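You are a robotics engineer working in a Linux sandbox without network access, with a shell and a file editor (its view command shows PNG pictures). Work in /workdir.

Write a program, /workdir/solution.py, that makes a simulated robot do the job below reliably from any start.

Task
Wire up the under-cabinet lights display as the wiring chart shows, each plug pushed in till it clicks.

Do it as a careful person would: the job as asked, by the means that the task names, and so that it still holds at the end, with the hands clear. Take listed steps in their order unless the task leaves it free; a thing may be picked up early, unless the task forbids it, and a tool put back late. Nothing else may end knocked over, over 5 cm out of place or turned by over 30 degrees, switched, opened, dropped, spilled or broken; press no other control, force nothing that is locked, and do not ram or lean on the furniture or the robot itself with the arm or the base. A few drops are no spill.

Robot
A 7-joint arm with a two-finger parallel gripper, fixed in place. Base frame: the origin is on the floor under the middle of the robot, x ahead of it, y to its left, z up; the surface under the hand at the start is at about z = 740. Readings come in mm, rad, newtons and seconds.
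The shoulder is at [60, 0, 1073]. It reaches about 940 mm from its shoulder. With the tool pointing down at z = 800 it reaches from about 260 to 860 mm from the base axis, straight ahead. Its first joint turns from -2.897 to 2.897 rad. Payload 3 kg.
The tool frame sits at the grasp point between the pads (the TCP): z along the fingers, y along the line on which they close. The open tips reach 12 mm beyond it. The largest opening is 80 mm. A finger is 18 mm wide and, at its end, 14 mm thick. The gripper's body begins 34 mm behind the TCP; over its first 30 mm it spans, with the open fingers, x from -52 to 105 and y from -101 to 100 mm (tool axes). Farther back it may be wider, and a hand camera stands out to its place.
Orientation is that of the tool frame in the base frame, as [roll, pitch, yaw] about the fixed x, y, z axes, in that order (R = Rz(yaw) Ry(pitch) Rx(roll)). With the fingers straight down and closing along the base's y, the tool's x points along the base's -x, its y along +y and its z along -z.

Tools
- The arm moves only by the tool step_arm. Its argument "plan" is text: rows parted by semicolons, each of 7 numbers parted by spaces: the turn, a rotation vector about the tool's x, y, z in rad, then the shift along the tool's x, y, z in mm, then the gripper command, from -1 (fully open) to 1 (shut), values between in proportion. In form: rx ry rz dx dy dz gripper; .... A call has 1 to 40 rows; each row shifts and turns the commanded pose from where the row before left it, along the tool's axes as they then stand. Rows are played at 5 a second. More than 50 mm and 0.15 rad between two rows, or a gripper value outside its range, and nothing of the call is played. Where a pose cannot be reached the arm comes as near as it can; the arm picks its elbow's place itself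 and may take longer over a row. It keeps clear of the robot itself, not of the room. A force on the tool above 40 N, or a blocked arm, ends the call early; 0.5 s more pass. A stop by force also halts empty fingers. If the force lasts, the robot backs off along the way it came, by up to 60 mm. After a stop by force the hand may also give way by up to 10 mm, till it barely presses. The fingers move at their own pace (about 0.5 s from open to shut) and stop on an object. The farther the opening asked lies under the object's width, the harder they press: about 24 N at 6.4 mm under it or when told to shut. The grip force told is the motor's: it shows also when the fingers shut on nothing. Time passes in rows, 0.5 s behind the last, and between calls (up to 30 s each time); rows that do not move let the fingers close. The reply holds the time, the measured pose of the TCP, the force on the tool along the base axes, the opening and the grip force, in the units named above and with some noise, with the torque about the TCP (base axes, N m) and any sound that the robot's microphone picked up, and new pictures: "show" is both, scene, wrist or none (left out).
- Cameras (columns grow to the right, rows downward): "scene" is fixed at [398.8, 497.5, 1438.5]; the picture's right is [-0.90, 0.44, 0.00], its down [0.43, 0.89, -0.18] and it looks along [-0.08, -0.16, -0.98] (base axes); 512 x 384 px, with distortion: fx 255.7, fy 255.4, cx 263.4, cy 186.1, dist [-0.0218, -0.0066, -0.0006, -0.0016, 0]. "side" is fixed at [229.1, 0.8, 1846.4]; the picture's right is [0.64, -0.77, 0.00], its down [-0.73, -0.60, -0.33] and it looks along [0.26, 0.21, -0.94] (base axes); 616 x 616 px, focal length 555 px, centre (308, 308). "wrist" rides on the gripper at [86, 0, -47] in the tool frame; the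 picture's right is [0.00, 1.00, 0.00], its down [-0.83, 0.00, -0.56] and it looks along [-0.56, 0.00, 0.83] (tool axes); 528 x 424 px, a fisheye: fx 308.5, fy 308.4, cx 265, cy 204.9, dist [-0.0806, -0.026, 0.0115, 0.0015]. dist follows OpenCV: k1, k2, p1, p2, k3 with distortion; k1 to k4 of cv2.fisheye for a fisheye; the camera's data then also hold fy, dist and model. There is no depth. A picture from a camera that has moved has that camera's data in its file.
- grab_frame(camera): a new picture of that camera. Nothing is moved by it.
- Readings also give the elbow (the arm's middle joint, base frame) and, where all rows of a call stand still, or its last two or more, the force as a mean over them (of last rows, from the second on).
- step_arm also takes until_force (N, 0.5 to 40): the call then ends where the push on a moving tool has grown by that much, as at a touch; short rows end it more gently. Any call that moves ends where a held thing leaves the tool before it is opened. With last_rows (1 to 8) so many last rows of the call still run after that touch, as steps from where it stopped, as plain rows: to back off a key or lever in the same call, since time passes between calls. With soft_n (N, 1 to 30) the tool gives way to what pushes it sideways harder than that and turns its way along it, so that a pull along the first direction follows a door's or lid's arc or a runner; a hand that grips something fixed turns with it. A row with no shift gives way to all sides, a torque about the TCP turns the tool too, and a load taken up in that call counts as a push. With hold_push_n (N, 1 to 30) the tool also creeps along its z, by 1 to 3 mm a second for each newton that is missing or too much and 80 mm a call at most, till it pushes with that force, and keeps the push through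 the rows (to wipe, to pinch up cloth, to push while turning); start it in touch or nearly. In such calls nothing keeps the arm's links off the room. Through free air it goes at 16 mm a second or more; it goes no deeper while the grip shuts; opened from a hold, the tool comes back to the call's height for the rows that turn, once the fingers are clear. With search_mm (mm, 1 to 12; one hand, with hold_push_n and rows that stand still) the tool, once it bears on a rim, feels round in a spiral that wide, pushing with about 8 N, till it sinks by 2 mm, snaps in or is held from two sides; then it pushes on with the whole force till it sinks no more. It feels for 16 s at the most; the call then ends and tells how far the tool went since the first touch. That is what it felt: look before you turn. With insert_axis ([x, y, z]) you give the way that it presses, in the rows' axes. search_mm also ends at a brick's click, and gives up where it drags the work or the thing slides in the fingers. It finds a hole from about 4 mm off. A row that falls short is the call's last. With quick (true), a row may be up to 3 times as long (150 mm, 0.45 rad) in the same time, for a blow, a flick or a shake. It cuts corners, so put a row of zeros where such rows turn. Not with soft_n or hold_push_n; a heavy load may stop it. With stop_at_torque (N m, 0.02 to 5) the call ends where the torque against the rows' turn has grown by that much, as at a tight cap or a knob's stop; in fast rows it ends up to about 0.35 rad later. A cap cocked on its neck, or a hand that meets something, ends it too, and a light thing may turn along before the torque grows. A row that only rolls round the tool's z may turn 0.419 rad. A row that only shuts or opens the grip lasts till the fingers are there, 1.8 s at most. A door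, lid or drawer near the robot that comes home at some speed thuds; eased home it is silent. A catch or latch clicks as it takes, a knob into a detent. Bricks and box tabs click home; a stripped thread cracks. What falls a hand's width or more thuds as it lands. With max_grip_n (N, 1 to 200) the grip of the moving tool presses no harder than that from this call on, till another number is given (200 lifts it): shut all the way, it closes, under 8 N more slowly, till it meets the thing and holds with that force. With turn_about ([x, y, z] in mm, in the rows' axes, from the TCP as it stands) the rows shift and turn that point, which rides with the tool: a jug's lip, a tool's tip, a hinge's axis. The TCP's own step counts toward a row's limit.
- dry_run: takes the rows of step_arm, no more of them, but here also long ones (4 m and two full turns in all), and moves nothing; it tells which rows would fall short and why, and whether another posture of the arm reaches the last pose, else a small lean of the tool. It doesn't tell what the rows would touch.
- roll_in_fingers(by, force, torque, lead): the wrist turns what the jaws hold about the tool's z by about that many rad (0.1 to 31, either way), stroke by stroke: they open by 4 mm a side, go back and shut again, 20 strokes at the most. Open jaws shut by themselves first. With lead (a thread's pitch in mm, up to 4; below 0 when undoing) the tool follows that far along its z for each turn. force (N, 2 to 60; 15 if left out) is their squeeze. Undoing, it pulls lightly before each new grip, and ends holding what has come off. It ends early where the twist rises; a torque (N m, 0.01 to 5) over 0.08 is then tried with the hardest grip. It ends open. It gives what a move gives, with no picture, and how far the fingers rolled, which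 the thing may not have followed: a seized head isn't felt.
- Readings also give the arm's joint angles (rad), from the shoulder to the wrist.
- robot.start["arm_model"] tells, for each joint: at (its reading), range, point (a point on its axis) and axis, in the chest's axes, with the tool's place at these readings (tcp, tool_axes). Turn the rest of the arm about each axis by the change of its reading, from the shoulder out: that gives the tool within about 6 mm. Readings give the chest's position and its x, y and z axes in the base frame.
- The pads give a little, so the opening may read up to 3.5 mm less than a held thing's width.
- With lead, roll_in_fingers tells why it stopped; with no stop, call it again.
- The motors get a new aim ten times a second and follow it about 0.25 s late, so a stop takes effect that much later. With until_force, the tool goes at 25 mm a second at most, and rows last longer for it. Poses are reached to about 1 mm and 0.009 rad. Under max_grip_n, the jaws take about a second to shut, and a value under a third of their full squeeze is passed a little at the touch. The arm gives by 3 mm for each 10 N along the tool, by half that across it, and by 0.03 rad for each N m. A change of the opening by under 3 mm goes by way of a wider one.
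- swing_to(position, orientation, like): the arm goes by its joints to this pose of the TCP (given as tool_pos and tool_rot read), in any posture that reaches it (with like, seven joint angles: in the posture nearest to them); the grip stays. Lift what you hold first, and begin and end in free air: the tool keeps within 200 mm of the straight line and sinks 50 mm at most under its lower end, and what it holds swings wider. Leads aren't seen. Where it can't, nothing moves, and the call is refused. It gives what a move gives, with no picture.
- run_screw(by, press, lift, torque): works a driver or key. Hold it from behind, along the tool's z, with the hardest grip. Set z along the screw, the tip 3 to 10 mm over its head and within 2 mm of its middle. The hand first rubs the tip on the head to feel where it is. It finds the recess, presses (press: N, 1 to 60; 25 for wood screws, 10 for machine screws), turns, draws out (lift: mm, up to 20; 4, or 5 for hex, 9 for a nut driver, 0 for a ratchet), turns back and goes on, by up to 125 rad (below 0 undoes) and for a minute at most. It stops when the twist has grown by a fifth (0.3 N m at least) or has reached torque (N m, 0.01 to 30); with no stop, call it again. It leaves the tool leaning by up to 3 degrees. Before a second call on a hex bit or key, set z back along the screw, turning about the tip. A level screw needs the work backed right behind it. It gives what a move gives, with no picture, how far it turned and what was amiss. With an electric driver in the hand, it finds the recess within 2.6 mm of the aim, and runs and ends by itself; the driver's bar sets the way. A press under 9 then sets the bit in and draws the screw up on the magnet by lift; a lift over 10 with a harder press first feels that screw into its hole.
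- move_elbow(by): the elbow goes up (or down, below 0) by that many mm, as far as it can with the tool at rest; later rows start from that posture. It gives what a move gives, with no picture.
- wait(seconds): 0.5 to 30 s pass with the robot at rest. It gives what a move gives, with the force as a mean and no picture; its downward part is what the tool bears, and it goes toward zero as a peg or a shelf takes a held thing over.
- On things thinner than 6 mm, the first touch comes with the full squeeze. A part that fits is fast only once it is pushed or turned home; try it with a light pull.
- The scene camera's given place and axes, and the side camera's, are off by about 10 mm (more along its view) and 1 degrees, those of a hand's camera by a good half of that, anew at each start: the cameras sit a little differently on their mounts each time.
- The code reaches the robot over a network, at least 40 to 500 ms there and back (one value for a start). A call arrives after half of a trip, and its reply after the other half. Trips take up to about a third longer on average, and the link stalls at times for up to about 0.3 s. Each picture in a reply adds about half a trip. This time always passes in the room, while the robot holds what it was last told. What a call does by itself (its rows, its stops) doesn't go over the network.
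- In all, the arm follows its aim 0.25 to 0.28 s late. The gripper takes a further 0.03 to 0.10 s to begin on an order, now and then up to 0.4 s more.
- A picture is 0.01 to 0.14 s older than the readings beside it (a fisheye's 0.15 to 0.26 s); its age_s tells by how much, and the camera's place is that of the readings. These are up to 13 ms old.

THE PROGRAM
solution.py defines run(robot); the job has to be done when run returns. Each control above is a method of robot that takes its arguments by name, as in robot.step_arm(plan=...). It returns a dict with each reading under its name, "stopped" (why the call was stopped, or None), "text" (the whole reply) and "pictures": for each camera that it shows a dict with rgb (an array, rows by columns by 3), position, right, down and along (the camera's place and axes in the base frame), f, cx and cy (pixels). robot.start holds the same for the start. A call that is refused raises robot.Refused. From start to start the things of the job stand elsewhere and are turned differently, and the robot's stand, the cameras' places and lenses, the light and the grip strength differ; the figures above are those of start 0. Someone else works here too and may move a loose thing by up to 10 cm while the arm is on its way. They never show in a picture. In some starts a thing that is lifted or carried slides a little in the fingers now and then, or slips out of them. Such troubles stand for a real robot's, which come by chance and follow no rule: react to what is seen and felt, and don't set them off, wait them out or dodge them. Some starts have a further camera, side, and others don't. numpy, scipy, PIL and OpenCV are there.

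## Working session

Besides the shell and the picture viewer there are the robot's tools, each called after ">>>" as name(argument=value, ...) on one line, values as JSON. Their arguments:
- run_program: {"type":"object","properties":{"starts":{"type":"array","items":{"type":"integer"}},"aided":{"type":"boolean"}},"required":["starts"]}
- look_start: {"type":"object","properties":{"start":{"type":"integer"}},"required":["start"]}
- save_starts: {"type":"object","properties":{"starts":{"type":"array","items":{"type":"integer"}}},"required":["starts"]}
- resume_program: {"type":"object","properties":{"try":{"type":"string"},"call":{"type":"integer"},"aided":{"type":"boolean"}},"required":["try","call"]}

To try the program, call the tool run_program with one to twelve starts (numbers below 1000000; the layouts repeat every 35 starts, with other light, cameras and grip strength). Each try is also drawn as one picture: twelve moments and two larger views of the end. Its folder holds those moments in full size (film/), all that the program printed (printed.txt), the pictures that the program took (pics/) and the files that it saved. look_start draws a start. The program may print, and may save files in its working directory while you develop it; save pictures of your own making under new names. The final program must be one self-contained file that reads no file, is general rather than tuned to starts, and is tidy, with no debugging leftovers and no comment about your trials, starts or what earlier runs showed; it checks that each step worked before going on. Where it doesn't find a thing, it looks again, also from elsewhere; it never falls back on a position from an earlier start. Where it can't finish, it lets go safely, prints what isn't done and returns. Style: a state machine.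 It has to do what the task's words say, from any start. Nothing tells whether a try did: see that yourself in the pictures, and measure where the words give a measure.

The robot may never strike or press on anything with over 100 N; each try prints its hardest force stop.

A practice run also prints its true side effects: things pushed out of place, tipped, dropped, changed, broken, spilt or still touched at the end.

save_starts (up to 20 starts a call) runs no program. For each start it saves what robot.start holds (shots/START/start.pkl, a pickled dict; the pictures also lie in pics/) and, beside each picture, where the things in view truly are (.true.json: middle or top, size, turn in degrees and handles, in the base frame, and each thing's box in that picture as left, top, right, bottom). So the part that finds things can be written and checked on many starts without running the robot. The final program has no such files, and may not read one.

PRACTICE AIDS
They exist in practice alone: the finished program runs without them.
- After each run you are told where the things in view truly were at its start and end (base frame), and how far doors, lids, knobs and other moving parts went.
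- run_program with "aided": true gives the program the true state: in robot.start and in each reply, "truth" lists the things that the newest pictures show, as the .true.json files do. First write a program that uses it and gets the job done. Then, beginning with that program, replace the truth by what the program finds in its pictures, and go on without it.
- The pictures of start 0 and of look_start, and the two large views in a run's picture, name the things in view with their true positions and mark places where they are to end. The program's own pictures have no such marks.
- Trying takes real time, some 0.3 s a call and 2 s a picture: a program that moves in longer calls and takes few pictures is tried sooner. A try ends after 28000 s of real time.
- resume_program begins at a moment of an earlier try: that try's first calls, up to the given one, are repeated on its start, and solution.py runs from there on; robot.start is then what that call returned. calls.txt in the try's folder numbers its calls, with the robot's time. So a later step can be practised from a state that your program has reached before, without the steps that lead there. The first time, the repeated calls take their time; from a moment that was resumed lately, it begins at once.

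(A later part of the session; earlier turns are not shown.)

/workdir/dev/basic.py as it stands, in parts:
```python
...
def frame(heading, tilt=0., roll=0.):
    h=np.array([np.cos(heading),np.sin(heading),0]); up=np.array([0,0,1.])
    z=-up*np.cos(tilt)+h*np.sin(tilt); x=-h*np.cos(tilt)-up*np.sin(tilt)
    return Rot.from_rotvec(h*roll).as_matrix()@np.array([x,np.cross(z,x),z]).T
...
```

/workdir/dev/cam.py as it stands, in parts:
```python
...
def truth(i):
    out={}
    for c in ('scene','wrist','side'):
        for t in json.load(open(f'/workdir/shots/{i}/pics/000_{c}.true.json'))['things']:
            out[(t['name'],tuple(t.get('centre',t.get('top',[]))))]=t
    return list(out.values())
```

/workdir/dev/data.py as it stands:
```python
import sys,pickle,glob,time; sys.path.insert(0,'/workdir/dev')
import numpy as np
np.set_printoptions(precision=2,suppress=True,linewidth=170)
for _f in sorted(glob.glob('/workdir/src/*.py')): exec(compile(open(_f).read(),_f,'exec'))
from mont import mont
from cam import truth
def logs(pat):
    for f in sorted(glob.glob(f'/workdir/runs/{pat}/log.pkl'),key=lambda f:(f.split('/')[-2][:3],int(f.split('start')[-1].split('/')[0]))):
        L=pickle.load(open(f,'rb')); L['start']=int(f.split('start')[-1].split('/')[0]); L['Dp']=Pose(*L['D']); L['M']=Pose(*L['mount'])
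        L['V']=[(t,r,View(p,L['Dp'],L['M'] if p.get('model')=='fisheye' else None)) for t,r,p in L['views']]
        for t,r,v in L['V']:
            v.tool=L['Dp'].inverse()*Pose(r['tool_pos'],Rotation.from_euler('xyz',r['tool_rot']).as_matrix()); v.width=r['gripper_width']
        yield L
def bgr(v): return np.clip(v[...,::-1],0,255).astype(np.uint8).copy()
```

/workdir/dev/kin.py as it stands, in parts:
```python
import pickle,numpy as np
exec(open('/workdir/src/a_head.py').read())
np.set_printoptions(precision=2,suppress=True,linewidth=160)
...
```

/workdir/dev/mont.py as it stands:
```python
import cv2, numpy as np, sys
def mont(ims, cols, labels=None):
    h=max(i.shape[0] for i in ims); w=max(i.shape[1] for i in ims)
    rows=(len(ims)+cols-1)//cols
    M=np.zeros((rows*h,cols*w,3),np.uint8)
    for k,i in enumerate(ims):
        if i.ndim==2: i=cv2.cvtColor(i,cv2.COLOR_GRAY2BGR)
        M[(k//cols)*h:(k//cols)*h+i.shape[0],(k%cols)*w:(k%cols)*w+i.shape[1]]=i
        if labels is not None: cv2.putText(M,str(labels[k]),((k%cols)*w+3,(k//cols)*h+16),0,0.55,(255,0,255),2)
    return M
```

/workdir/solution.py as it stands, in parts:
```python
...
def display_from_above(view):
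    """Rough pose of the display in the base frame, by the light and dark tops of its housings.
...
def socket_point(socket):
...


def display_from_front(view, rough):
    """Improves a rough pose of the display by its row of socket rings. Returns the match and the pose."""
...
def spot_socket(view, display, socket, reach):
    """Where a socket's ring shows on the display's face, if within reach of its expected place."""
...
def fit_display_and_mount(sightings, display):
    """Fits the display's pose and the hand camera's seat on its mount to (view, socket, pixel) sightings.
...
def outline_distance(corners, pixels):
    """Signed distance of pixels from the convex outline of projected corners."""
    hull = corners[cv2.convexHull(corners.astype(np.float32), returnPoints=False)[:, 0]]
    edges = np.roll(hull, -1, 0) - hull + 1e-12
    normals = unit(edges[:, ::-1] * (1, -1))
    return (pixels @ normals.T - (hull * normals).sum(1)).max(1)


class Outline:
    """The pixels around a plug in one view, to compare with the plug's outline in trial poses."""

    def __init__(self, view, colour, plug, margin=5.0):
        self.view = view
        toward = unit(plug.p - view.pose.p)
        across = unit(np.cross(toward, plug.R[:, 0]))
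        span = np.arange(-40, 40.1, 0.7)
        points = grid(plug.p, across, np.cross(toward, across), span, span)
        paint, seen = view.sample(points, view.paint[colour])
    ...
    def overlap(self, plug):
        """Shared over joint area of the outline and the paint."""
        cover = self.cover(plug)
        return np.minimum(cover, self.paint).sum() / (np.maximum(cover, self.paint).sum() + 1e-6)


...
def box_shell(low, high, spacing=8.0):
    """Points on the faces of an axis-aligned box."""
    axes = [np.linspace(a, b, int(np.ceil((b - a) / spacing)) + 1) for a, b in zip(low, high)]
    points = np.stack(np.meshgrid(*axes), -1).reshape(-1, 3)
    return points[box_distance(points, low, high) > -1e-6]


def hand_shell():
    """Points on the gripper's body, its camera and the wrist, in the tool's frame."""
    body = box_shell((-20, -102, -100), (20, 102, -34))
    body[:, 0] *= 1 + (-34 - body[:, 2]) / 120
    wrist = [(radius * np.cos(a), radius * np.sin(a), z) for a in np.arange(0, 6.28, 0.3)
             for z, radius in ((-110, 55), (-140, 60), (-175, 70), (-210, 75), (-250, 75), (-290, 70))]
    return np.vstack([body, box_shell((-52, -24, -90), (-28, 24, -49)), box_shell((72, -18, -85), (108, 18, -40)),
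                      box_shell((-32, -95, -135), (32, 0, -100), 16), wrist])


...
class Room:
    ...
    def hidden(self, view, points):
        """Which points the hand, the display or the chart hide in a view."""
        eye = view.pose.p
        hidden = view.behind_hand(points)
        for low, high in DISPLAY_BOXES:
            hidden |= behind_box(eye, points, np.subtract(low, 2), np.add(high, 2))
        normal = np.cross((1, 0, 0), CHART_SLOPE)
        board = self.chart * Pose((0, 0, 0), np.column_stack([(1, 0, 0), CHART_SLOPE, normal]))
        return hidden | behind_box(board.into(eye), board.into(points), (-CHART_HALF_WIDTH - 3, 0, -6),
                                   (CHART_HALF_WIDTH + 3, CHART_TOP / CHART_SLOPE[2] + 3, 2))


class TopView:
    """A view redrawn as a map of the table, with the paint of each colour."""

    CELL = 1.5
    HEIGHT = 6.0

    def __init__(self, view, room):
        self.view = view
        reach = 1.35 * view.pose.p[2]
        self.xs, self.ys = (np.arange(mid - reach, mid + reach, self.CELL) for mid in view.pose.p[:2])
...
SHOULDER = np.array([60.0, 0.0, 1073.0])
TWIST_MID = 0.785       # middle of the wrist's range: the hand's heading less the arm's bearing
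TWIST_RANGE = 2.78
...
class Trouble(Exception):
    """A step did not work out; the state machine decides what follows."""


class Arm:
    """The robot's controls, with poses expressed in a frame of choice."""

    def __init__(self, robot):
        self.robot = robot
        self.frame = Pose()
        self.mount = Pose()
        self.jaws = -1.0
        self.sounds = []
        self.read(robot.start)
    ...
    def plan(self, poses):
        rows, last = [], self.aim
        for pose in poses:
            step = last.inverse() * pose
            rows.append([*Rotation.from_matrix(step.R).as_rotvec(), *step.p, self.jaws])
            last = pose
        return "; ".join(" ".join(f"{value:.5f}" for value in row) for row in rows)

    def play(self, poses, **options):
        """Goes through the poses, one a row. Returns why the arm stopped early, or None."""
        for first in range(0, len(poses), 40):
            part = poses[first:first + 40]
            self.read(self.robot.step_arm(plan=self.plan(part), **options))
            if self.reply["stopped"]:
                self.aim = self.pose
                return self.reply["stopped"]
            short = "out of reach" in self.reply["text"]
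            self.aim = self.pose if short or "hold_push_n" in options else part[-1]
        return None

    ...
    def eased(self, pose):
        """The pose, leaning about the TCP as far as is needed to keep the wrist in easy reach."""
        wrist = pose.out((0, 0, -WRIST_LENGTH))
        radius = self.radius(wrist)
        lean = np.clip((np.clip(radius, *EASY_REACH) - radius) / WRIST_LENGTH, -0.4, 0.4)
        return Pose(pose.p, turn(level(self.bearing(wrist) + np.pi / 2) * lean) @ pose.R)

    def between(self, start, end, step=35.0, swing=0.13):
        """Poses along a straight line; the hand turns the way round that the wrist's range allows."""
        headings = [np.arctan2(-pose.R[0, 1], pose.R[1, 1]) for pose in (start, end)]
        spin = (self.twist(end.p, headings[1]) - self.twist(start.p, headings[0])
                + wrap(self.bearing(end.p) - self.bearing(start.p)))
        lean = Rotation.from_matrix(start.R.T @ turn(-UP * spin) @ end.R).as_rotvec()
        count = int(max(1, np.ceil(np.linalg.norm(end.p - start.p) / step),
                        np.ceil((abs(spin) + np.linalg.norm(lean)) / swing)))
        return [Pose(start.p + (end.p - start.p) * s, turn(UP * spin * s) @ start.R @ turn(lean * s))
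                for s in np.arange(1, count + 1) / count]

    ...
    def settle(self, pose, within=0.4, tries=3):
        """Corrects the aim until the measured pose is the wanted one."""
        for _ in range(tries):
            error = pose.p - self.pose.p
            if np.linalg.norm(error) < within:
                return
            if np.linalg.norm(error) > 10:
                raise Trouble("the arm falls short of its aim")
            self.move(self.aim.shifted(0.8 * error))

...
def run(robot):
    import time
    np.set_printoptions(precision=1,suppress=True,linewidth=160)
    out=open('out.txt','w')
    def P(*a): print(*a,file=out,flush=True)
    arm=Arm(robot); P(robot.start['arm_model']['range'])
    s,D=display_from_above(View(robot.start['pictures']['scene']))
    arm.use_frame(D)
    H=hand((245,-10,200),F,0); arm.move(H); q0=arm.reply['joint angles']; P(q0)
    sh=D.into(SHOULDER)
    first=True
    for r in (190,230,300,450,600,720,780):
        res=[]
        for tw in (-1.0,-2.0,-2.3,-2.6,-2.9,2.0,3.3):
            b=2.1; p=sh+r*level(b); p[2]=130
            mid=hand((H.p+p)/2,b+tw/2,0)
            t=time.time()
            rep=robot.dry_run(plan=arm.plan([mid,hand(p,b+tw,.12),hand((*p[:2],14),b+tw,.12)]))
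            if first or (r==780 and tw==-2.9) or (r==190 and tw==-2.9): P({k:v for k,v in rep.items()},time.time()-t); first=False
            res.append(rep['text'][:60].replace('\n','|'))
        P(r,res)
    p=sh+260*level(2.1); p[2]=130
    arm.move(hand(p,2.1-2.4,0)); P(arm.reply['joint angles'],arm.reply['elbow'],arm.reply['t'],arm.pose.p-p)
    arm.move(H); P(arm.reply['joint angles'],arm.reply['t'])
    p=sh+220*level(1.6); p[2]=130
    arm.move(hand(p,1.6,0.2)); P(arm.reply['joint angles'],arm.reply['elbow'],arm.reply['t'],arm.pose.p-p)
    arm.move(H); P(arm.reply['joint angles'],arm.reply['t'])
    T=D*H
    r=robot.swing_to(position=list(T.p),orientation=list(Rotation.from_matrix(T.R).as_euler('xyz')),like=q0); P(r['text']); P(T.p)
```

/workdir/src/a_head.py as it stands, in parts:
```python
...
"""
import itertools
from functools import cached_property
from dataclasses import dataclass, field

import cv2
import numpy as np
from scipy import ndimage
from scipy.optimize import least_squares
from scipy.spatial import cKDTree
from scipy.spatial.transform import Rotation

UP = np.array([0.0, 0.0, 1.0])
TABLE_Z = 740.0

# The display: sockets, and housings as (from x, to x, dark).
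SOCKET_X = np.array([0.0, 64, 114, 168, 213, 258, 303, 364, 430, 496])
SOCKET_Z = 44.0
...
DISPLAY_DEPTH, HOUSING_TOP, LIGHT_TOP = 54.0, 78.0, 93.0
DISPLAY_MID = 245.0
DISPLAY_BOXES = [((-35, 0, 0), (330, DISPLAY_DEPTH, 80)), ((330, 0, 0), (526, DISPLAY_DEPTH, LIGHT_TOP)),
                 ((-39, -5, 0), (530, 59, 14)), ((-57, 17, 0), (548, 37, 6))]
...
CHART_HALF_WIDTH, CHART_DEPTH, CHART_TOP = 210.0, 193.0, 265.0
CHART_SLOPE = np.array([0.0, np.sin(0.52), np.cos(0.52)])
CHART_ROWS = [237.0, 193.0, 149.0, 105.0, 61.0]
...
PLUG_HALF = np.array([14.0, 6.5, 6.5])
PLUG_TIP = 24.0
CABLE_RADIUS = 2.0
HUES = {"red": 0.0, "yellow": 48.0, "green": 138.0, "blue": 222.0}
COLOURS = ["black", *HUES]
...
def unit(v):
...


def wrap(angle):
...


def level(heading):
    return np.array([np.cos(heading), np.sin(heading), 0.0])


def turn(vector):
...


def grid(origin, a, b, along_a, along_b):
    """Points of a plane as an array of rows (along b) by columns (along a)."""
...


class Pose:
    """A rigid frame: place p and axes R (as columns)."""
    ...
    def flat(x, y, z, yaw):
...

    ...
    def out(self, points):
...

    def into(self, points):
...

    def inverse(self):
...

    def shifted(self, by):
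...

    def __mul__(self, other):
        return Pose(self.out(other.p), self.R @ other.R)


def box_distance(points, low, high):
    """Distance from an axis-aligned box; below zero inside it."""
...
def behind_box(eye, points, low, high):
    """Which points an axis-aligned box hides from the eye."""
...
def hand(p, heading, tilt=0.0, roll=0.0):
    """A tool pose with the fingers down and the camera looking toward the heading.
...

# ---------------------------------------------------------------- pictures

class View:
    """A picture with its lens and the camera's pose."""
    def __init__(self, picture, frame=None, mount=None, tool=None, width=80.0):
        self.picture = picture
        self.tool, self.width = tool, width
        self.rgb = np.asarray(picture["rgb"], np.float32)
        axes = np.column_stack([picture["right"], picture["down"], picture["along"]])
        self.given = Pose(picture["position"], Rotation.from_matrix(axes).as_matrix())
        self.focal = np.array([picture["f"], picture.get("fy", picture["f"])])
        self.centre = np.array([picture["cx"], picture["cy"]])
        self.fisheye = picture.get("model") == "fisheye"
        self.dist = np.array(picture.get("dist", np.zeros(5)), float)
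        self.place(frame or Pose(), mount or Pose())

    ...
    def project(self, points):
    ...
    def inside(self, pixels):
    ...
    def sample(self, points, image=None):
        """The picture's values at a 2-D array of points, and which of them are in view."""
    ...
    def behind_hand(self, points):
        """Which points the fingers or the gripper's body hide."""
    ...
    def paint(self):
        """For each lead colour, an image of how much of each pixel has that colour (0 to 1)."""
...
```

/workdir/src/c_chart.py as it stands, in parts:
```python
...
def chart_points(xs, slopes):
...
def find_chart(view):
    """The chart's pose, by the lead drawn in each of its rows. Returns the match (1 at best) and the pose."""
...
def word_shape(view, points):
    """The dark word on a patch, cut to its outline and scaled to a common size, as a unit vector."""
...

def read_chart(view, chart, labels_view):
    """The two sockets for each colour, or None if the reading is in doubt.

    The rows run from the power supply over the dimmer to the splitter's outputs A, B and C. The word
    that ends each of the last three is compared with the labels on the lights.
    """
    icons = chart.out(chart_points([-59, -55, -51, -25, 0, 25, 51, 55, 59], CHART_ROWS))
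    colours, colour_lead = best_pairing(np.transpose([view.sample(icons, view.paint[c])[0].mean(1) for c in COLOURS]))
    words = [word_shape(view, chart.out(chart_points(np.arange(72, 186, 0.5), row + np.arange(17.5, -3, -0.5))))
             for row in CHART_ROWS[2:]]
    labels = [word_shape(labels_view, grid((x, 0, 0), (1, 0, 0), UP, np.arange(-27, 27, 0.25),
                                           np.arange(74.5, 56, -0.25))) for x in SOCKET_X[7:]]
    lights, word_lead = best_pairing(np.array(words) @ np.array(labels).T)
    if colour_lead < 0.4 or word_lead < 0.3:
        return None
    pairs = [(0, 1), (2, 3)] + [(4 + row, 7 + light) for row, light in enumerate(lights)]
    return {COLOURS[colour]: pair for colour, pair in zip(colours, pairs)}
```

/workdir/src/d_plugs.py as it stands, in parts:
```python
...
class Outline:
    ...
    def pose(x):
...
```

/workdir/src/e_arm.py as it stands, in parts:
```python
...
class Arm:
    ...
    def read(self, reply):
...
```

View /workdir/v/a.png

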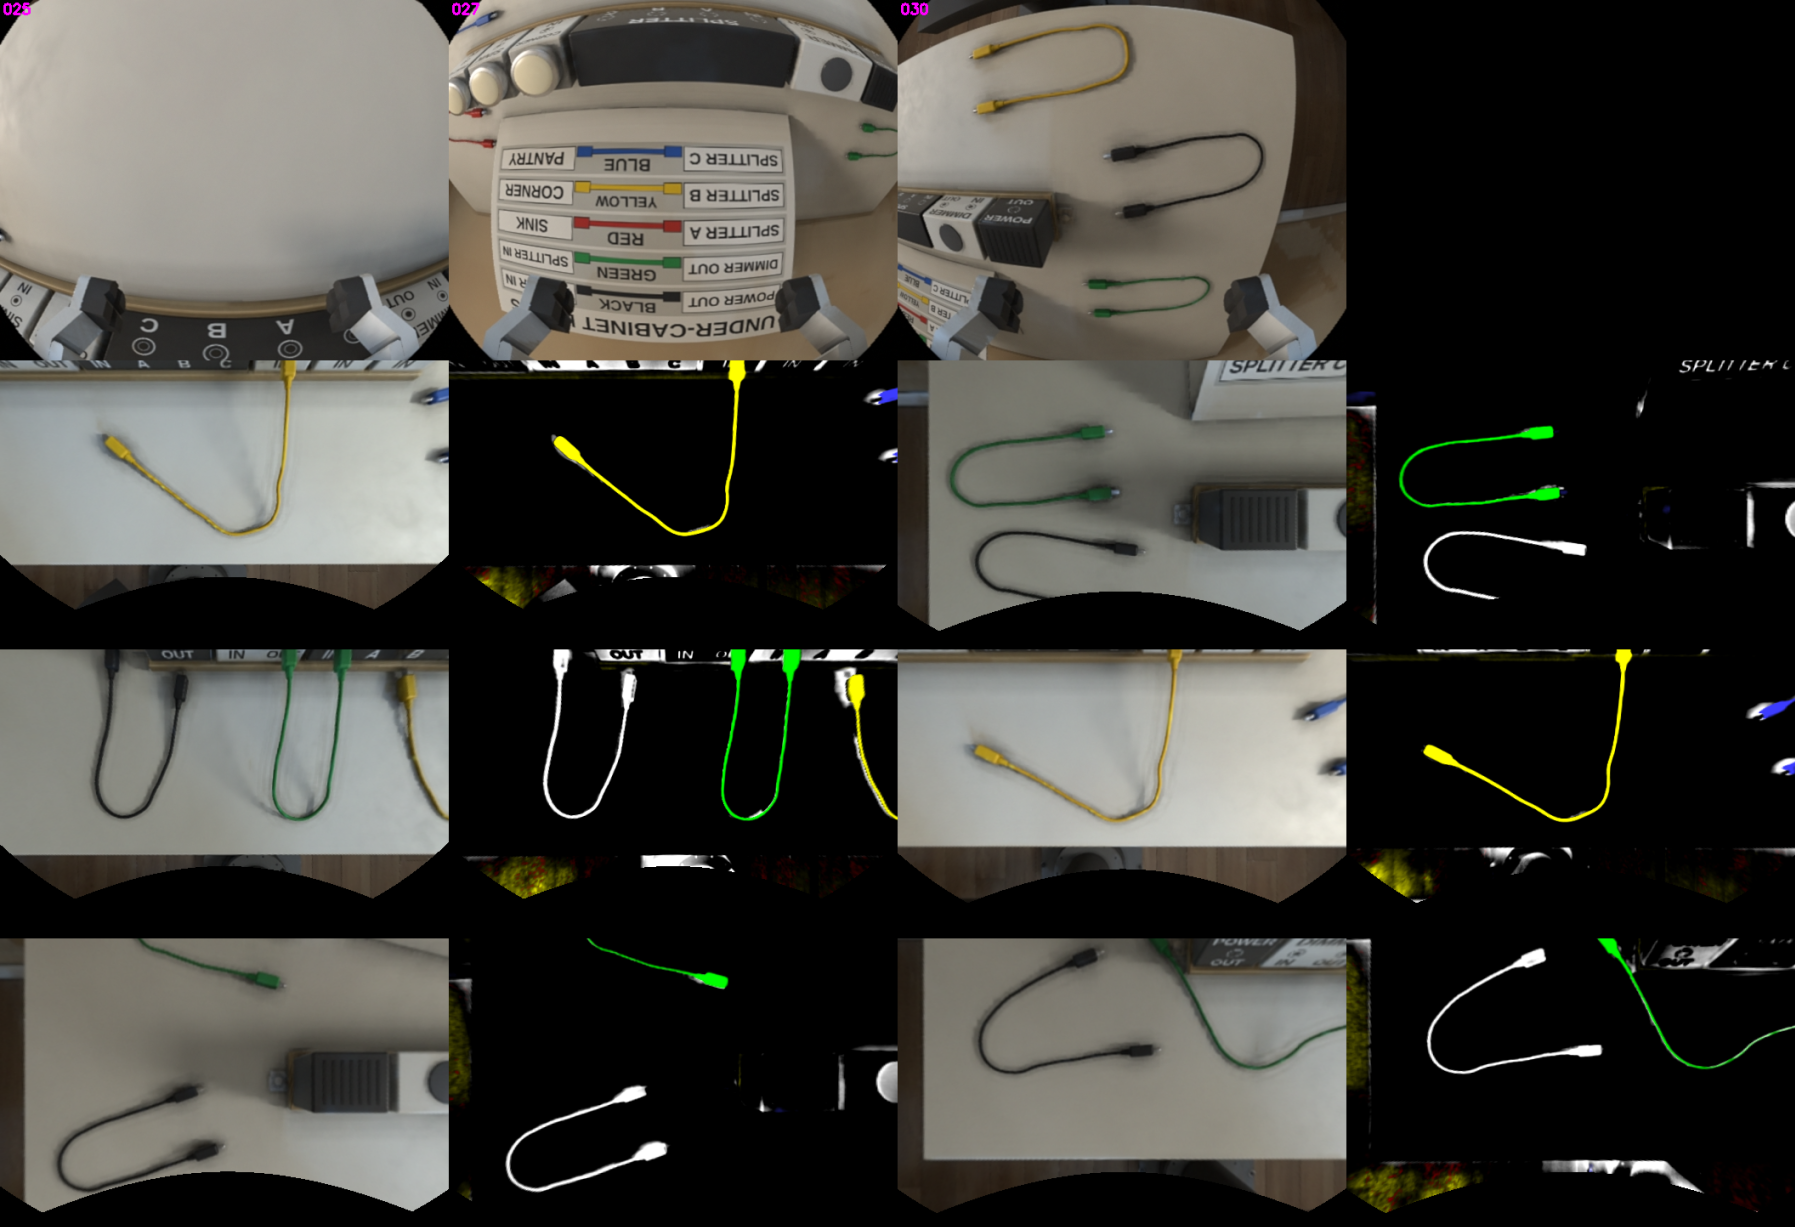

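```bash
cd /workdir && cat > dev/t6.py <<'EOF'
exec(open('dev/data.py').read())
for L in logs('007_start31'):
    lv=L['V'][8][2]; v=L['V'][10][2]
    s,chart=find_chart(v); print(s,chart.p,chart.yaw,read_chart(v,chart,lv), lv.tool.p)
    icons = chart.out(chart_points([-59, -55, -51, -25, 0, 25, 51, 55, 59], CHART_ROWS))
    print(np.transpose([v.sample(icons, v.paint[c])[0].mean(1) for c in COLOURS]))
    W=[chart.out(chart_points(np.arange(72, 186, 0.5), row + np.arange(17.5, -3, -0.5))) for row in CHART_ROWS[2:]]
    G=[grid((x, 0, 0), (1, 0, 0), UP, np.arange(-27, 27, 0.25),np.arange(74.5, 56, -0.25)) for x in SOCKET_X[7:]]
    print(np.array([word_shape(v,w) for w in W])@np.array([word_shape(lv,g) for g in G]).T)
    top=mont([bgr(v.sample(w)[0]) for w in W]+[bgr(lv.sample(g)[0]) for g in G],6)
ims=[]
for L in logs('00[67]*'):
    n=0
    for t,r,v in L['V']:
        if t not in('survey','above','after'): continue
        tr=r.get('truth') or truth(L['start'])
        for th in tr:
            if th['name'] in('black plug','blue plug'):
                p=L['Dp'].into(th['centre'])
                if np.linalg.norm((p-v.pose.p)[:2])<110 and n<3 and (th['name']=='black plug' or n>0):
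                    n+=1
                    P=grid(p,(1,0,0),(0,1,0),np.arange(-35,35,.5),np.arange(20,-20,-.5))
                    im=v.sample(P)[0]; val=im.max(-1); g=np.percentile(val,85)
                    ims.append(np.vstack([bgr(im),cv2.applyColorMap(np.clip(val/g*400,0,255).astype(np.uint8),cv2.COLORMAP_JET),bgr(v.sample(P,v.paint['black'])[0][...,None]*np.array([255,255,255]))]))
a=mont(ims,12); top=np.pad(top,((0,0),(0,a.shape[1]-top.shape[1]),(0,0)))
cv2.imwrite('v/a.png',np.vstack([top,a]))
EOF
python dev/t6.py
```

```text
0.9194876275738005 [298. 132.   0.] -0.020000000000000087 None [430.5  -50.63  85.31]
[[1. 0. 0. 0. 0.]
 [0. 0. 0. 1. 0.]
 [0. 1. 0. 0. 0.]
 [0. 0. 1. 0. 0.]
 [0. 0. 0. 0. 1.]]
[[-0.12  0.94 -0.04]
 [ 0.12  0.07  0.03]
 [ 0.18 -0.13  0.24]]
```

View /workdir/v/a.png

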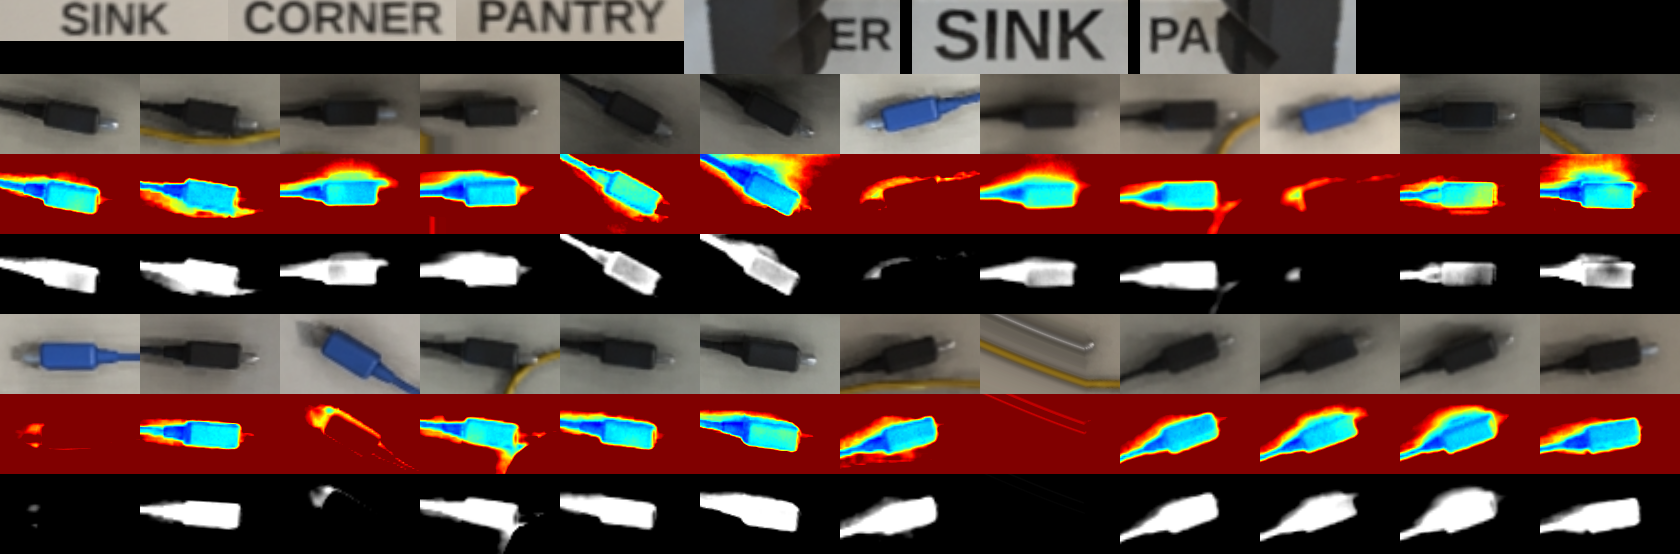

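```bash
cd /workdir && python - <<'EOF'
import re
s=open('src/a_head.py').read()
s=s.replace('''import itertools
from functools import cached_property
from dataclasses import dataclass, field
''','''import itertools
from collections import Counter
from dataclasses import dataclass
from enum import Enum, auto
from functools import cached_property
''').replace("from scipy.spatial import cKDTree\n","")
s=s.replace('''TABLE_Z = 740.0
''','''TABLE_Z = 740.0
FACING = np.pi / 2      # the heading into the display's face
''')
s=s.replace('''    return np.array([np.cos(heading), np.sin(heading), 0.0])
''','''    return np.stack([np.cos(heading), np.sin(heading), np.zeros_like(heading, float)], -1)
''')
s=s.replace('''    def __mul__(self, other):''','''    def at_height(self, z):
        return Pose((*self.p[:2], z), self.R)

    def turned(self, angle, about):
        """Turned about the upright line through a point."""
        return Pose(about, turn(UP * angle)) * self.shifted(-about)

    def __mul__(self, other):''')
s=s.replace('''# ---------------------------------------------------------------- pictures
''','''def heading_of(tool):
    return np.arctan2(-tool.R[0, 1], tool.R[1, 1])


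def apart(a, b):
    """Distance of points as seen from above."""
    return np.linalg.norm(np.asarray(a)[..., :2] - np.asarray(b)[..., :2], axis=-1)


# ---------------------------------------------------------------- pictures
''')
open('src/a_head.py','w').write(s)

s=open('src/c_chart.py').read()
s=s.replace('''def read_chart(view, chart, labels_view):''','''def light_label(views, socket):
    """The word on a light, from the nearest view that shows all of it."""
    points = grid((SOCKET_X[socket], 0, 0), (1, 0, 0), UP, np.arange(-27, 27, 0.25), np.arange(74.5, 56, -0.25))

    def drawback(view):
        hidden = view.behind_hand(points) | ~view.inside(view.project(points))
        return np.linalg.norm(view.pose.p - points.mean((0, 1))) + 3000 * hidden.mean()

    return word_shape(min(views, key=drawback), points)


def read_chart(view, chart, front_views):''')
s=s.replace('''    labels = [word_shape(labels_view, grid((x, 0, 0), (1, 0, 0), UP, np.arange(-27, 27, 0.25),
                                           np.arange(74.5, 56, -0.25))) for x in SOCKET_X[7:]]
''','''    labels = [light_label(front_views, socket) for socket in (7, 8, 9)]
''')
open('src/c_chart.py','w').write(s)
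EOF
cat > src/d_plugs.py <<'EOF'


# ---------------------------------------------------------------- what stands in the way

def box_shell(low, high, spacing=8.0):
    """Points on the faces of an axis-aligned box."""
    axes = [np.linspace(a, b, int(np.ceil((b - a) / spacing)) + 1) for a, b in zip(low, high)]
    points = np.stack(np.meshgrid(*axes), -1).reshape(-1, 3)
    return points[box_distance(points, low, high) > -1e-6]


def hand_shell():
    """Points on the gripper's body, its camera and the wrist, in the tool's frame."""
    body = box_shell((-20, -102, -100), (20, 102, -34))
    body[:, 0] *= 1 + (-34 - body[:, 2]) / 120
    wrist = [(radius * np.cos(a), radius * np.sin(a), z) for a in np.arange(0, 6.28, 0.3)
             for z, radius in ((-110, 55), (-140, 60), (-175, 70), (-210, 75), (-250, 75), (-290, 70), (-290, 25))]
    return np.vstack([body, box_shell((-52, -24, -90), (-28, 24, -49)), box_shell((72, -18, -85), (108, 18, -40)),
                      box_shell((-32, -95, -135), (32, 0, -100), 16), wrist])


HAND_SHELL = hand_shell()
FINGER_SHELL = np.vstack([box_shell((-9, 0, -8), (9, 14, 12), 5), box_shell((-11, 8, -34), (11, 27, -14))])


class Room:
    """The display, the plugs in it, the chart and the fixed cameras, in the display's frame."""

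    CAMERA_RADIUS = 55.0

    def __init__(self, cameras):
        self.cameras = cameras
        self.chart = Pose((DISPLAY_MID, DISPLAY_DEPTH + 20, 0))     # until it is seen: as near as it could stand
        self.filled = set()

    def boxes(self):
        return DISPLAY_BOXES + [((SOCKET_X[s] - 8, -38, SOCKET_Z - 8), (SOCKET_X[s] + 8, 0, SOCKET_Z + 7))
                                for s in self.filled]

    def distance(self, points):
        q = self.chart.into(points)
        chart = np.maximum(box_distance(q, (-CHART_HALF_WIDTH, 0, 0), (CHART_HALF_WIDTH, CHART_DEPTH, CHART_TOP)),
                           q @ np.cross((1, 0, 0), CHART_SLOPE))
        return np.min([box_distance(points, *box) for box in self.boxes()] + [chart - 8]
                      + [np.linalg.norm(points - camera, axis=-1) - self.CAMERA_RADIUS for camera in self.cameras], 0)

    def clearance(self, tool, opening):
        """The hand's least distance from all of these."""
        finger = FINGER_SHELL + (0, opening / 2, 0)
        points = tool.out(np.vstack([HAND_SHELL, finger, finger * (1, -1, 1)]))
        rough = self.distance(points[::7]).min()
        return rough if rough > 45 else self.distance(points).min()

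    def hidden(self, view, points):
        """Which points the hand, the display or the chart hide in a view."""
        eye = view.pose.p
        hidden = view.behind_hand(points)
        for low, high in self.boxes():
            hidden |= behind_box(eye, points, np.subtract(low, 1.5), np.add(high, 1.5))
        normal = np.cross((1, 0, 0), CHART_SLOPE)
        board = self.chart * Pose((0, 0, 0), np.column_stack([(1, 0, 0), CHART_SLOPE, normal]))
        return hidden | behind_box(board.into(eye), board.into(points), (-CHART_HALF_WIDTH - 3, 0, -6),
                                   (CHART_HALF_WIDTH + 3, CHART_TOP / CHART_SLOPE[2] + 3, 2))


# ---------------------------------------------------------------- finding plugs and cables

def round_section(x, radius):
    angles = np.arange(12) * np.pi / 6
    return np.column_stack([np.full(12, x), radius * np.cos(angles), radius * np.sin(angles)])


PLUG_PARTS = [      # convex parts that have the lead's colour: body, sleeve and the start of the cable
    np.array([(PLUG_HALF - 1.3 * (1 - keep)) * signs
              for keep in np.eye(3) for signs in itertools.product((-1, 1), repeat=3)]),
    np.vstack([round_section(-13, 4.6), round_section(-24, 3.0)]),
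    np.vstack([round_section(-23, CABLE_RADIUS), round_section(-32, CABLE_RADIUS)])]


def plug_pose(x, y, z, yaw, pitch=0.0):
    return Pose((x, y, z), turn(UP * yaw) @ turn((0, -pitch, 0)))


def seated_pose(socket, out=0.0):
    return plug_pose(SOCKET_X[socket], -PLUG_HALF[0] - out, SOCKET_Z, FACING)


def outline_distance(corners, pixels):
    """Signed distance of pixels from the convex outline of projected corners."""
    hull = corners[cv2.convexHull(corners.astype(np.float32), returnPoints=False)[:, 0]]
    edges = np.roll(hull, -1, 0) - hull + 1e-12
    normals = unit(edges[:, ::-1] * (1, -1))
    return (pixels @ normals.T - (hull * normals).sum(1)).max(1)


class Outline:
    """The pixels around a plug in one view, to compare with the plug's outline in trial poses."""

    def __init__(self, view, colour, plug, margin=5.0):
        self.view = view
        toward = unit(plug.p - view.pose.p)
        across = unit(np.cross(toward, plug.R[:, 0]))
        span = np.arange(-40, 40.1, 0.7)
        points = grid(plug.p, across, np.cross(toward, across), span, span)
        paint, usable = view.sample(points, view.paint[colour])
        other = sum(view.sample(points, view.paint[c])[0] for c in HUES if c != colour)
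        usable &= ~view.behind_hand(points) & (ndimage.maximum_filter(other, 3) < 0.5)
        if colour == "black":
            for box in DISPLAY_BOXES[:2]:
                usable &= ~behind_box(view.pose.p, 3 * points - 2 * view.pose.p, *box)
        self.pixels = view.project(points).reshape(-1, 2)
        self.scale = view.focal[0] / np.linalg.norm(plug.p - view.pose.p)
        near = self.distances(plug)[:2].min(0) < margin * self.scale
        chosen = near & usable.ravel()
        self.visible = chosen.sum() / max(near.sum(), 1)
        self.pixels, self.paint = self.pixels[chosen], paint.ravel()[chosen]

    def distances(self, plug):
        return np.array([outline_distance(self.view.project(plug.out(part)), self.pixels) for part in PLUG_PARTS])

    def cover(self, plug, softness=0.0):
        return 0.5 - 0.5 * np.tanh(self.distances(plug).min(0) / (1.0 + softness * self.scale))

    def overlap(self, plug):
        """Shared over joint area of the outline and the paint."""
        cover = self.cover(plug)
        return np.minimum(cover, self.paint).sum() / (np.maximum(cover, self.paint).sum() + 1e-6)


def fit_plug(views, colour, guess):
    """Fits a plug to its outlines; with one view it is taken to lie flat. Returns the worst overlap and the pose."""
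    x = np.array([*guess.p[:2], PLUG_HALF[2], guess.yaw, 0.0])
    flatness = 4.0 if len(views) == 1 else 0.5
    outlines = []
    for margin, softness in ((7.0, 1.2), (4.0, 0.0)):
        outlines = [Outline(view, colour, plug_pose(*x), margin) for view in views]
        if min(outline.visible for outline in outlines) < 0.45:
            return 0.0, guess

        def errors(trial):
            off = [outline.cover(plug_pose(*trial), softness) - outline.paint for outline in outlines]
            return np.concatenate(off + [flatness * np.array([trial[2] - PLUG_HALF[2], 30 * trial[4]])])

        x = least_squares(errors, x, x_scale=(1, 1, 1, 0.05, 0.05), max_nfev=12, ftol=1e-3).x
    return min(outline.overlap(plug_pose(*x)) for outline in outlines), plug_pose(*x)


def standing_out(view, colour, socket):
    """How far the plug in a socket stands out from its seat, or None if there is no such plug."""
    outline = Outline(view, colour, seated_pose(socket, 3.0), margin=6.0)
    overlap, out = max((outline.overlap(seated_pose(socket, out).shifted((side, 0, 0))), out)
                       for out in np.arange(-2, 10.1, 0.5) for side in (-1, 0, 1))
    return out if overlap > 0.62 else None


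class TopView:
    """A view redrawn as a map of the table, with the paint of each colour."""

    CELL = 1.5
    HEIGHT = 5.0

    def __init__(self, view, room):
        self.view = view
        reach = 1.2 * view.pose.p[2]
        self.xs, self.ys = (np.arange(mid - reach, mid + reach, self.CELL) for mid in view.pose.p[:2])
        self.points = grid((0, 0, self.HEIGHT), (1, 0, 0), (0, 1, 0), self.xs, self.ys)
        rgb, seen = view.sample(self.points)
        seen &= apart(self.points, view.pose.p) < reach
        seen[seen] = ~room.hidden(view, self.points[seen])
        light = ndimage.grey_closing(rgb.min(-1) * seen, int(32 / self.CELL))
        self.table = (seen & (light > 0.38 * np.percentile(light[seen], 80))).astype(np.float32)
        self.paint = {colour: view.sample(self.points, image)[0] * self.table for colour, image in view.paint.items()}
        coloured = sum(self.paint[colour] for colour in HUES) > 0.5
        shadow = ndimage.distance_transform_edt(~ndimage.binary_opening(coloured, np.ones((5, 5)))) < 13 / self.CELL
        self.lines = dict(self.paint, black=self.paint["black"] * ~shadow)

    def lookup(self, image, points):
        return ndimage.map_coordinates(image, [(points[..., 1] - self.ys[0]) / self.CELL,
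                                               (points[..., 0] - self.xs[0]) / self.CELL], order=1)

    def others(self, colour):
        """The paint of all other leads."""
        return np.max([image for c, image in self.lines.items() if c != colour], axis=0)

    def bulk(self, paint):
        """Above 0.5 on a plug's body, below it on a cable."""
        return ndimage.gaussian_filter(paint, 5.0 / self.CELL)

    def plugs(self, colour, least_overlap):
        """Plugs of a colour that lie on the table, the best fit first."""
        paint = self.paint[colour]
        bulk = self.bulk(paint)
        peaks = (bulk > 0.48) & (bulk == ndimage.maximum_filter(bulk, int(15 / self.CELL)))
        inner = [(x, y, 0) for x in (-11, -5, 5, 11) for y in (-3, 3)] + [(-19, 0, 0), (-23, 0, 0), (-28, 0, 0)]
        outer = [(21, 0, 0), (26, 0, 0)] + [(x, y, 0) for x in (-8, 8) for y in (-12, 12)]
        weights = np.r_[np.ones(len(inner)), -np.ones(len(outer))]
        yaws = np.arange(0, 2 * np.pi, 0.13)
        turned = np.array([np.array(inner + outer) @ turn(UP * yaw).T for yaw in yaws])
        fits = []
        for place in self.points[peaks][np.argsort(-bulk[peaks])[:6]]:
            yaw = yaws[(self.lookup(paint, place + turned) @ weights).argmax()]
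            fits += [fit_plug([self.view], colour, plug_pose(*place, yaw + flip)) for flip in (0, np.pi)]
        found = []
        for overlap, plug in sorted(fits, key=lambda fit: -fit[0]):
            if overlap > least_overlap and all(apart(plug.p, better.p) > 12 for better in found):
                if len(self.cable(colour, plug)) >= 3:
                    found.append(plug)
        return found

    def cable(self, colour, plug, step=5.0):
        """Frames along the cable behind a plug, each with its x toward the plug."""
        paint = ndimage.gaussian_filter(self.paint[colour], 0.7)
        point, heading, frames = plug.out((-PLUG_TIP, 0, 0)), plug.yaw, []
        bends = np.linspace(-0.45, 0.45, 19)
        for _ in range(int(260 / step)):
            ahead = point - level(heading + bends)[:, None] * np.array([3.0, 6, 9, 12, 15])[:, None]
            score = self.lookup(paint, ahead) @ (0.25, 0.25, 0.2, 0.15, 0.15) - 0.2 * abs(bends)
            if score.max() < 0.12:
                break
            heading = heading + bends[score.argmax()]
            point = point - step * level(heading)
            frames.append(Pose.flat(*point[:2], CABLE_RADIUS, heading))
        return frames
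EOF
cat > src/e_arm.py <<'EOF'


# ---------------------------------------------------------------- the arm

SHOULDER = np.array([60.0, 0.0, 1073.0])
WRIST_LENGTH, WRIST_OFFSET = 207.0, 88.0
SPAN_EASY, SPAN_LIMITS = (250.0, 670.0), (205.0, 708.0)     # from the shoulder to the wrist
TWIST_EASY, TWIST_LIMITS = (-1.9, 3.0), (-2.5, 3.35)        # the hand's heading less the arm's bearing
TRAVEL_Z = 125.0
OPEN = 80.0


class Trouble(Exception):
    """A step did not work out; the state machine decides what follows."""


def excess(value, easy, limits):
    """0 within the easy range, 1 at the limits."""
    return max(0.0, (easy[0] - value) / (easy[0] - limits[0]), (value - easy[1]) / (limits[1] - easy[1]))


class Arm:
    """The robot's controls, with poses expressed in a frame of choice."""

    def __init__(self, robot):
        self.robot = robot
        self.frame = Pose()
        self.mount = Pose()
        self.opening = OPEN
        self.clicked = False
        self.read(robot.start)
        self.aim = self.pose

    def read(self, reply):
        measured = Pose(reply["tool_pos"], Rotation.from_euler("xyz", reply["tool_rot"]).as_matrix())
        self.pose = self.frame.inverse() * measured
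        self.width = reply["gripper_width"]
        self.joints = np.array(reply["joint angles"])
        self.clicked |= any(sound in str(reply.get("heard")) for sound in ("snap", "click"))

    def use_frame(self, frame):
        change = frame.inverse() * self.frame
        self.frame, self.pose, self.aim = frame, change * self.pose, change * self.aim

    def look(self, camera="wrist"):
        picture = self.robot.grab_frame(camera=camera)["pictures"][camera]
        return View(picture, self.frame, self.mount if camera == "wrist" else None, self.pose, self.width)

    # What the arm can reach.

    @property
    def shoulder(self):
        return self.frame.into(SHOULDER)

    def bearing(self, point):
        d = np.asarray(point) - self.shoulder
        return np.arctan2(d[1], d[0])

    def twist(self, pose):
        mid = np.mean(TWIST_LIMITS)
        return wrap(heading_of(pose) - self.bearing(pose.p) - mid) + mid

    def span(self, pose):
        wrist = pose.out((0, 0, -WRIST_LENGTH))
        return np.hypot(apart(wrist, self.shoulder) - WRIST_OFFSET, wrist[2] - self.shoulder[2])

    def strain(self, pose):
        """0 for a pose in easy reach, above 1 for one out of reach."""
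        return np.hypot(excess(self.span(pose), SPAN_EASY, SPAN_LIMITS),
                        excess(self.twist(pose), TWIST_EASY, TWIST_LIMITS))

    def eased(self, pose):
        """The pose, leaning about the TCP as far as is needed to keep the wrist in easy reach."""
        span = self.span(pose)
        lean = np.clip((np.clip(span, *SPAN_EASY) - span) / WRIST_LENGTH, -0.4, 0.45)
        return Pose(pose.p, turn(level(self.bearing(pose.p) + np.pi / 2) * lean) @ pose.R)

    def reaches(self, poses):
        stride = -(-len(poses) // 39)
        try:
            return not self.robot.dry_run(plan=self.plan(poses[::-1][::stride][::-1])).get("would fall short")
        except self.robot.Refused:
            return False

    # Moving.

    def between(self, start, end, step=35.0, swing=0.13):
        """Poses along a straight line; the hand turns the way round that the wrist's range allows."""
        spin = self.twist(end) - self.twist(start) + wrap(self.bearing(end.p) - self.bearing(start.p))
        lean = Rotation.from_matrix(start.R.T @ turn(-UP * spin) @ end.R).as_rotvec()
        count = int(max(1, np.ceil(np.linalg.norm(end.p - start.p) / step),
                        np.ceil((abs(spin) + np.linalg.norm(lean)) / swing)))
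        return [Pose(start.p + (end.p - start.p) * s, turn(UP * spin * s) @ start.R @ turn(lean * s))
                for s in np.arange(1, count + 1) / count]

    def route(self, stops, start=None, step=35.0, swing=0.13):
        """Evenly paced poses, one a row, through the stops."""
        poses = [start or self.aim]
        for stop in stops:
            poses += self.between(poses[-1], stop, step, swing)
        return poses[1:]

    def plan(self, poses):
        rows, last = [], self.aim
        for pose in poses:
            step = last.inverse() * pose
            rows.append([*Rotation.from_matrix(step.R).as_rotvec(), *step.p, 1 - 2 * self.opening / OPEN])
            last = pose
        return "; ".join(" ".join(f"{value:.5f}" for value in row) for row in rows)

    def play(self, poses, **options):
        """Goes through the poses, one a row. Tells whether the stop that the options ask for ended it."""
        for first in range(0, len(poses), 40):
            part = poses[first:first + 40]
            reply = self.robot.step_arm(plan=self.plan(part), **options)
            self.read(reply)
            short = "out of reach" in reply["text"]
            self.aim = self.pose if reply["stopped"] or short or "hold_push_n" in options else part[-1]
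            if reply["stopped"]:
                if not options:
                    raise Trouble(reply["stopped"])
                return True
            if short and not options:
                if np.linalg.norm(self.pose.p - part[-1].p) > 30:
                    raise Trouble("the arm fell short of its aim")
                rest = poses[first + 40:]
                return self.play(self.route(rest)) if rest else False
        return False

    def move(self, *stops, rest=0, **pace):
        poses = self.route(stops, **pace)
        self.play(poses + poses[-1:] * rest)

    def feel(self, by, force, step=4.0):
        """Shifts the hand until it meets a force. Tells whether it met one."""
        return self.play(self.route([self.aim.shifted(by)], step=step), until_force=force)

    def settle(self, pose, within):
        """Corrects the aim until the measured pose is the wanted one."""
        for _ in range(3):
            error = pose.p - self.pose.p
            if np.linalg.norm(error) < within and np.allclose(pose.R, self.aim.R, atol=0.01):
                return
            self.move(Pose(self.aim.p + (0.8 if np.linalg.norm(error) < 3 else 1.0) * error, pose.R), step=10)
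        if np.linalg.norm(pose.p - self.pose.p) > 2.5 or not np.allclose(pose.R, self.pose.R, atol=0.05):
            raise Trouble("the arm fell short of its aim")

    def open_to(self, opening):
        self.opening = opening
        self.play([self.aim])

    def straighten(self):
        """Brings the arm into its plain posture, with the elbow up, at the same pose of the hand."""
        base = self.frame * self.aim
        plain = [wrap(self.bearing(self.aim.p) + self.frame.yaw), 0.1, 0.0, 2.4, 0.0, 0.6, -self.twist(self.aim)]
        try:
            self.read(self.robot.swing_to(position=base.p.tolist(), like=[float(angle) for angle in plain],
                                          orientation=Rotation.from_matrix(base.R).as_euler("xyz").tolist()))
            self.aim = self.pose
        except self.robot.Refused:
            pass
EOF
cat > src/f_plan.py <<'EOF'


# ---------------------------------------------------------------- planning ways and grips

PLUG_WIDTH = 2 * PLUG_HALF[1]
PLUG_HANDLE = Pose((-2.0, 0, 0))    # where the pads take a plug
GRIP_TILT = 0.12
HOVER = 35.0
CARRY_Z = 95.0
STAND_OFF = 19.0                    # a plug's distance from its seat when the push begins
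LEAD_REACH = 235.0                  # how far a lead's plugs may be from one another


@dataclass
class Grip:
    """A way to take a lead, by its plug or by the cable behind it."""
    tool: Pose
    opening: float
    thickness: float
    plug: Pose          # where the plug is once the fingers have shut
    for_socket: bool    # whether the plug can be pushed in with this grip
    cost: float = 0.0

    def tool_for(self, plug):
        return plug * self.plug.inverse() * self.tool


def make_grip(plug, handle=None, skew=0.0, tilt=GRIP_TILT, gap=1.2, reverse=False):
    """A grip on the plug, or on a handle on its cable, with the fingertips a gap above the table.

    A skewed grip turns the lead into line with the pads as they shut.
    """
    thickness = 2 * CABLE_RADIUS if handle else PLUG_WIDTH
    place = handle or plug * PLUG_HANDLE
    heading = place.yaw + skew + np.pi * reverse
    z = 12 * np.cos(tilt) + 9 * abs(np.sin(tilt)) + max(gap, place.p[2] - thickness / 2 + min(gap, 1.2))
    tool = hand(place.p - level(heading) * (z - place.p[2]) * np.tan(tilt), heading, tilt).at_height(z)
    opening = max(thickness, 9.0) / np.cos(skew) + 18 * abs(np.tan(skew)) + 8
    return Grip(tool, opening, thickness, plug.turned(skew, place.p), not handle and not reverse and tilt > 0)


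class Planner:
    """Finds ways and grips that are in the arm's reach and keep the hand off the room."""

    def __init__(self, arm, room):
        self.arm, self.room = arm, room

    def lofty(self, stops):
        """Stops along a level way, kept away from the robot's base and leaning into easy reach."""
        arm, eased = self.arm, []
        for pose in [stops[0]] + arm.route(stops[1:], stops[0], step=70, swing=0.5):
            least = min(285.0, *(apart(end.p, arm.shoulder) + apart(end.p, pose.p) for end in (stops[0], stops[-1])))
            outward = max(0.0, least - apart(pose.p, arm.shoulder))
            eased.append(arm.eased(pose.shifted(outward * level(arm.bearing(pose.p)))))
        return eased

    def is_clear(self, start, poses, opening):
        """Whether a way keeps off the room; it may be as tight as its ends only near them."""
        ends = [(end, self.room.clearance(end, opening)) for end in (start, poses[-1])]
        for pose in poses:
            need = min([8.0] + [min(room, 3.0) - 1.5 for end, room in ends if apart(end.p, pose.p) < 40])
            if self.room.clearance(pose, opening) < need:
                return False
        return True

    def ways(self, start, goal, opening, via=(), height=TRAVEL_Z, **pace):
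        """Clear ways up, across and down to a goal, the most direct first."""
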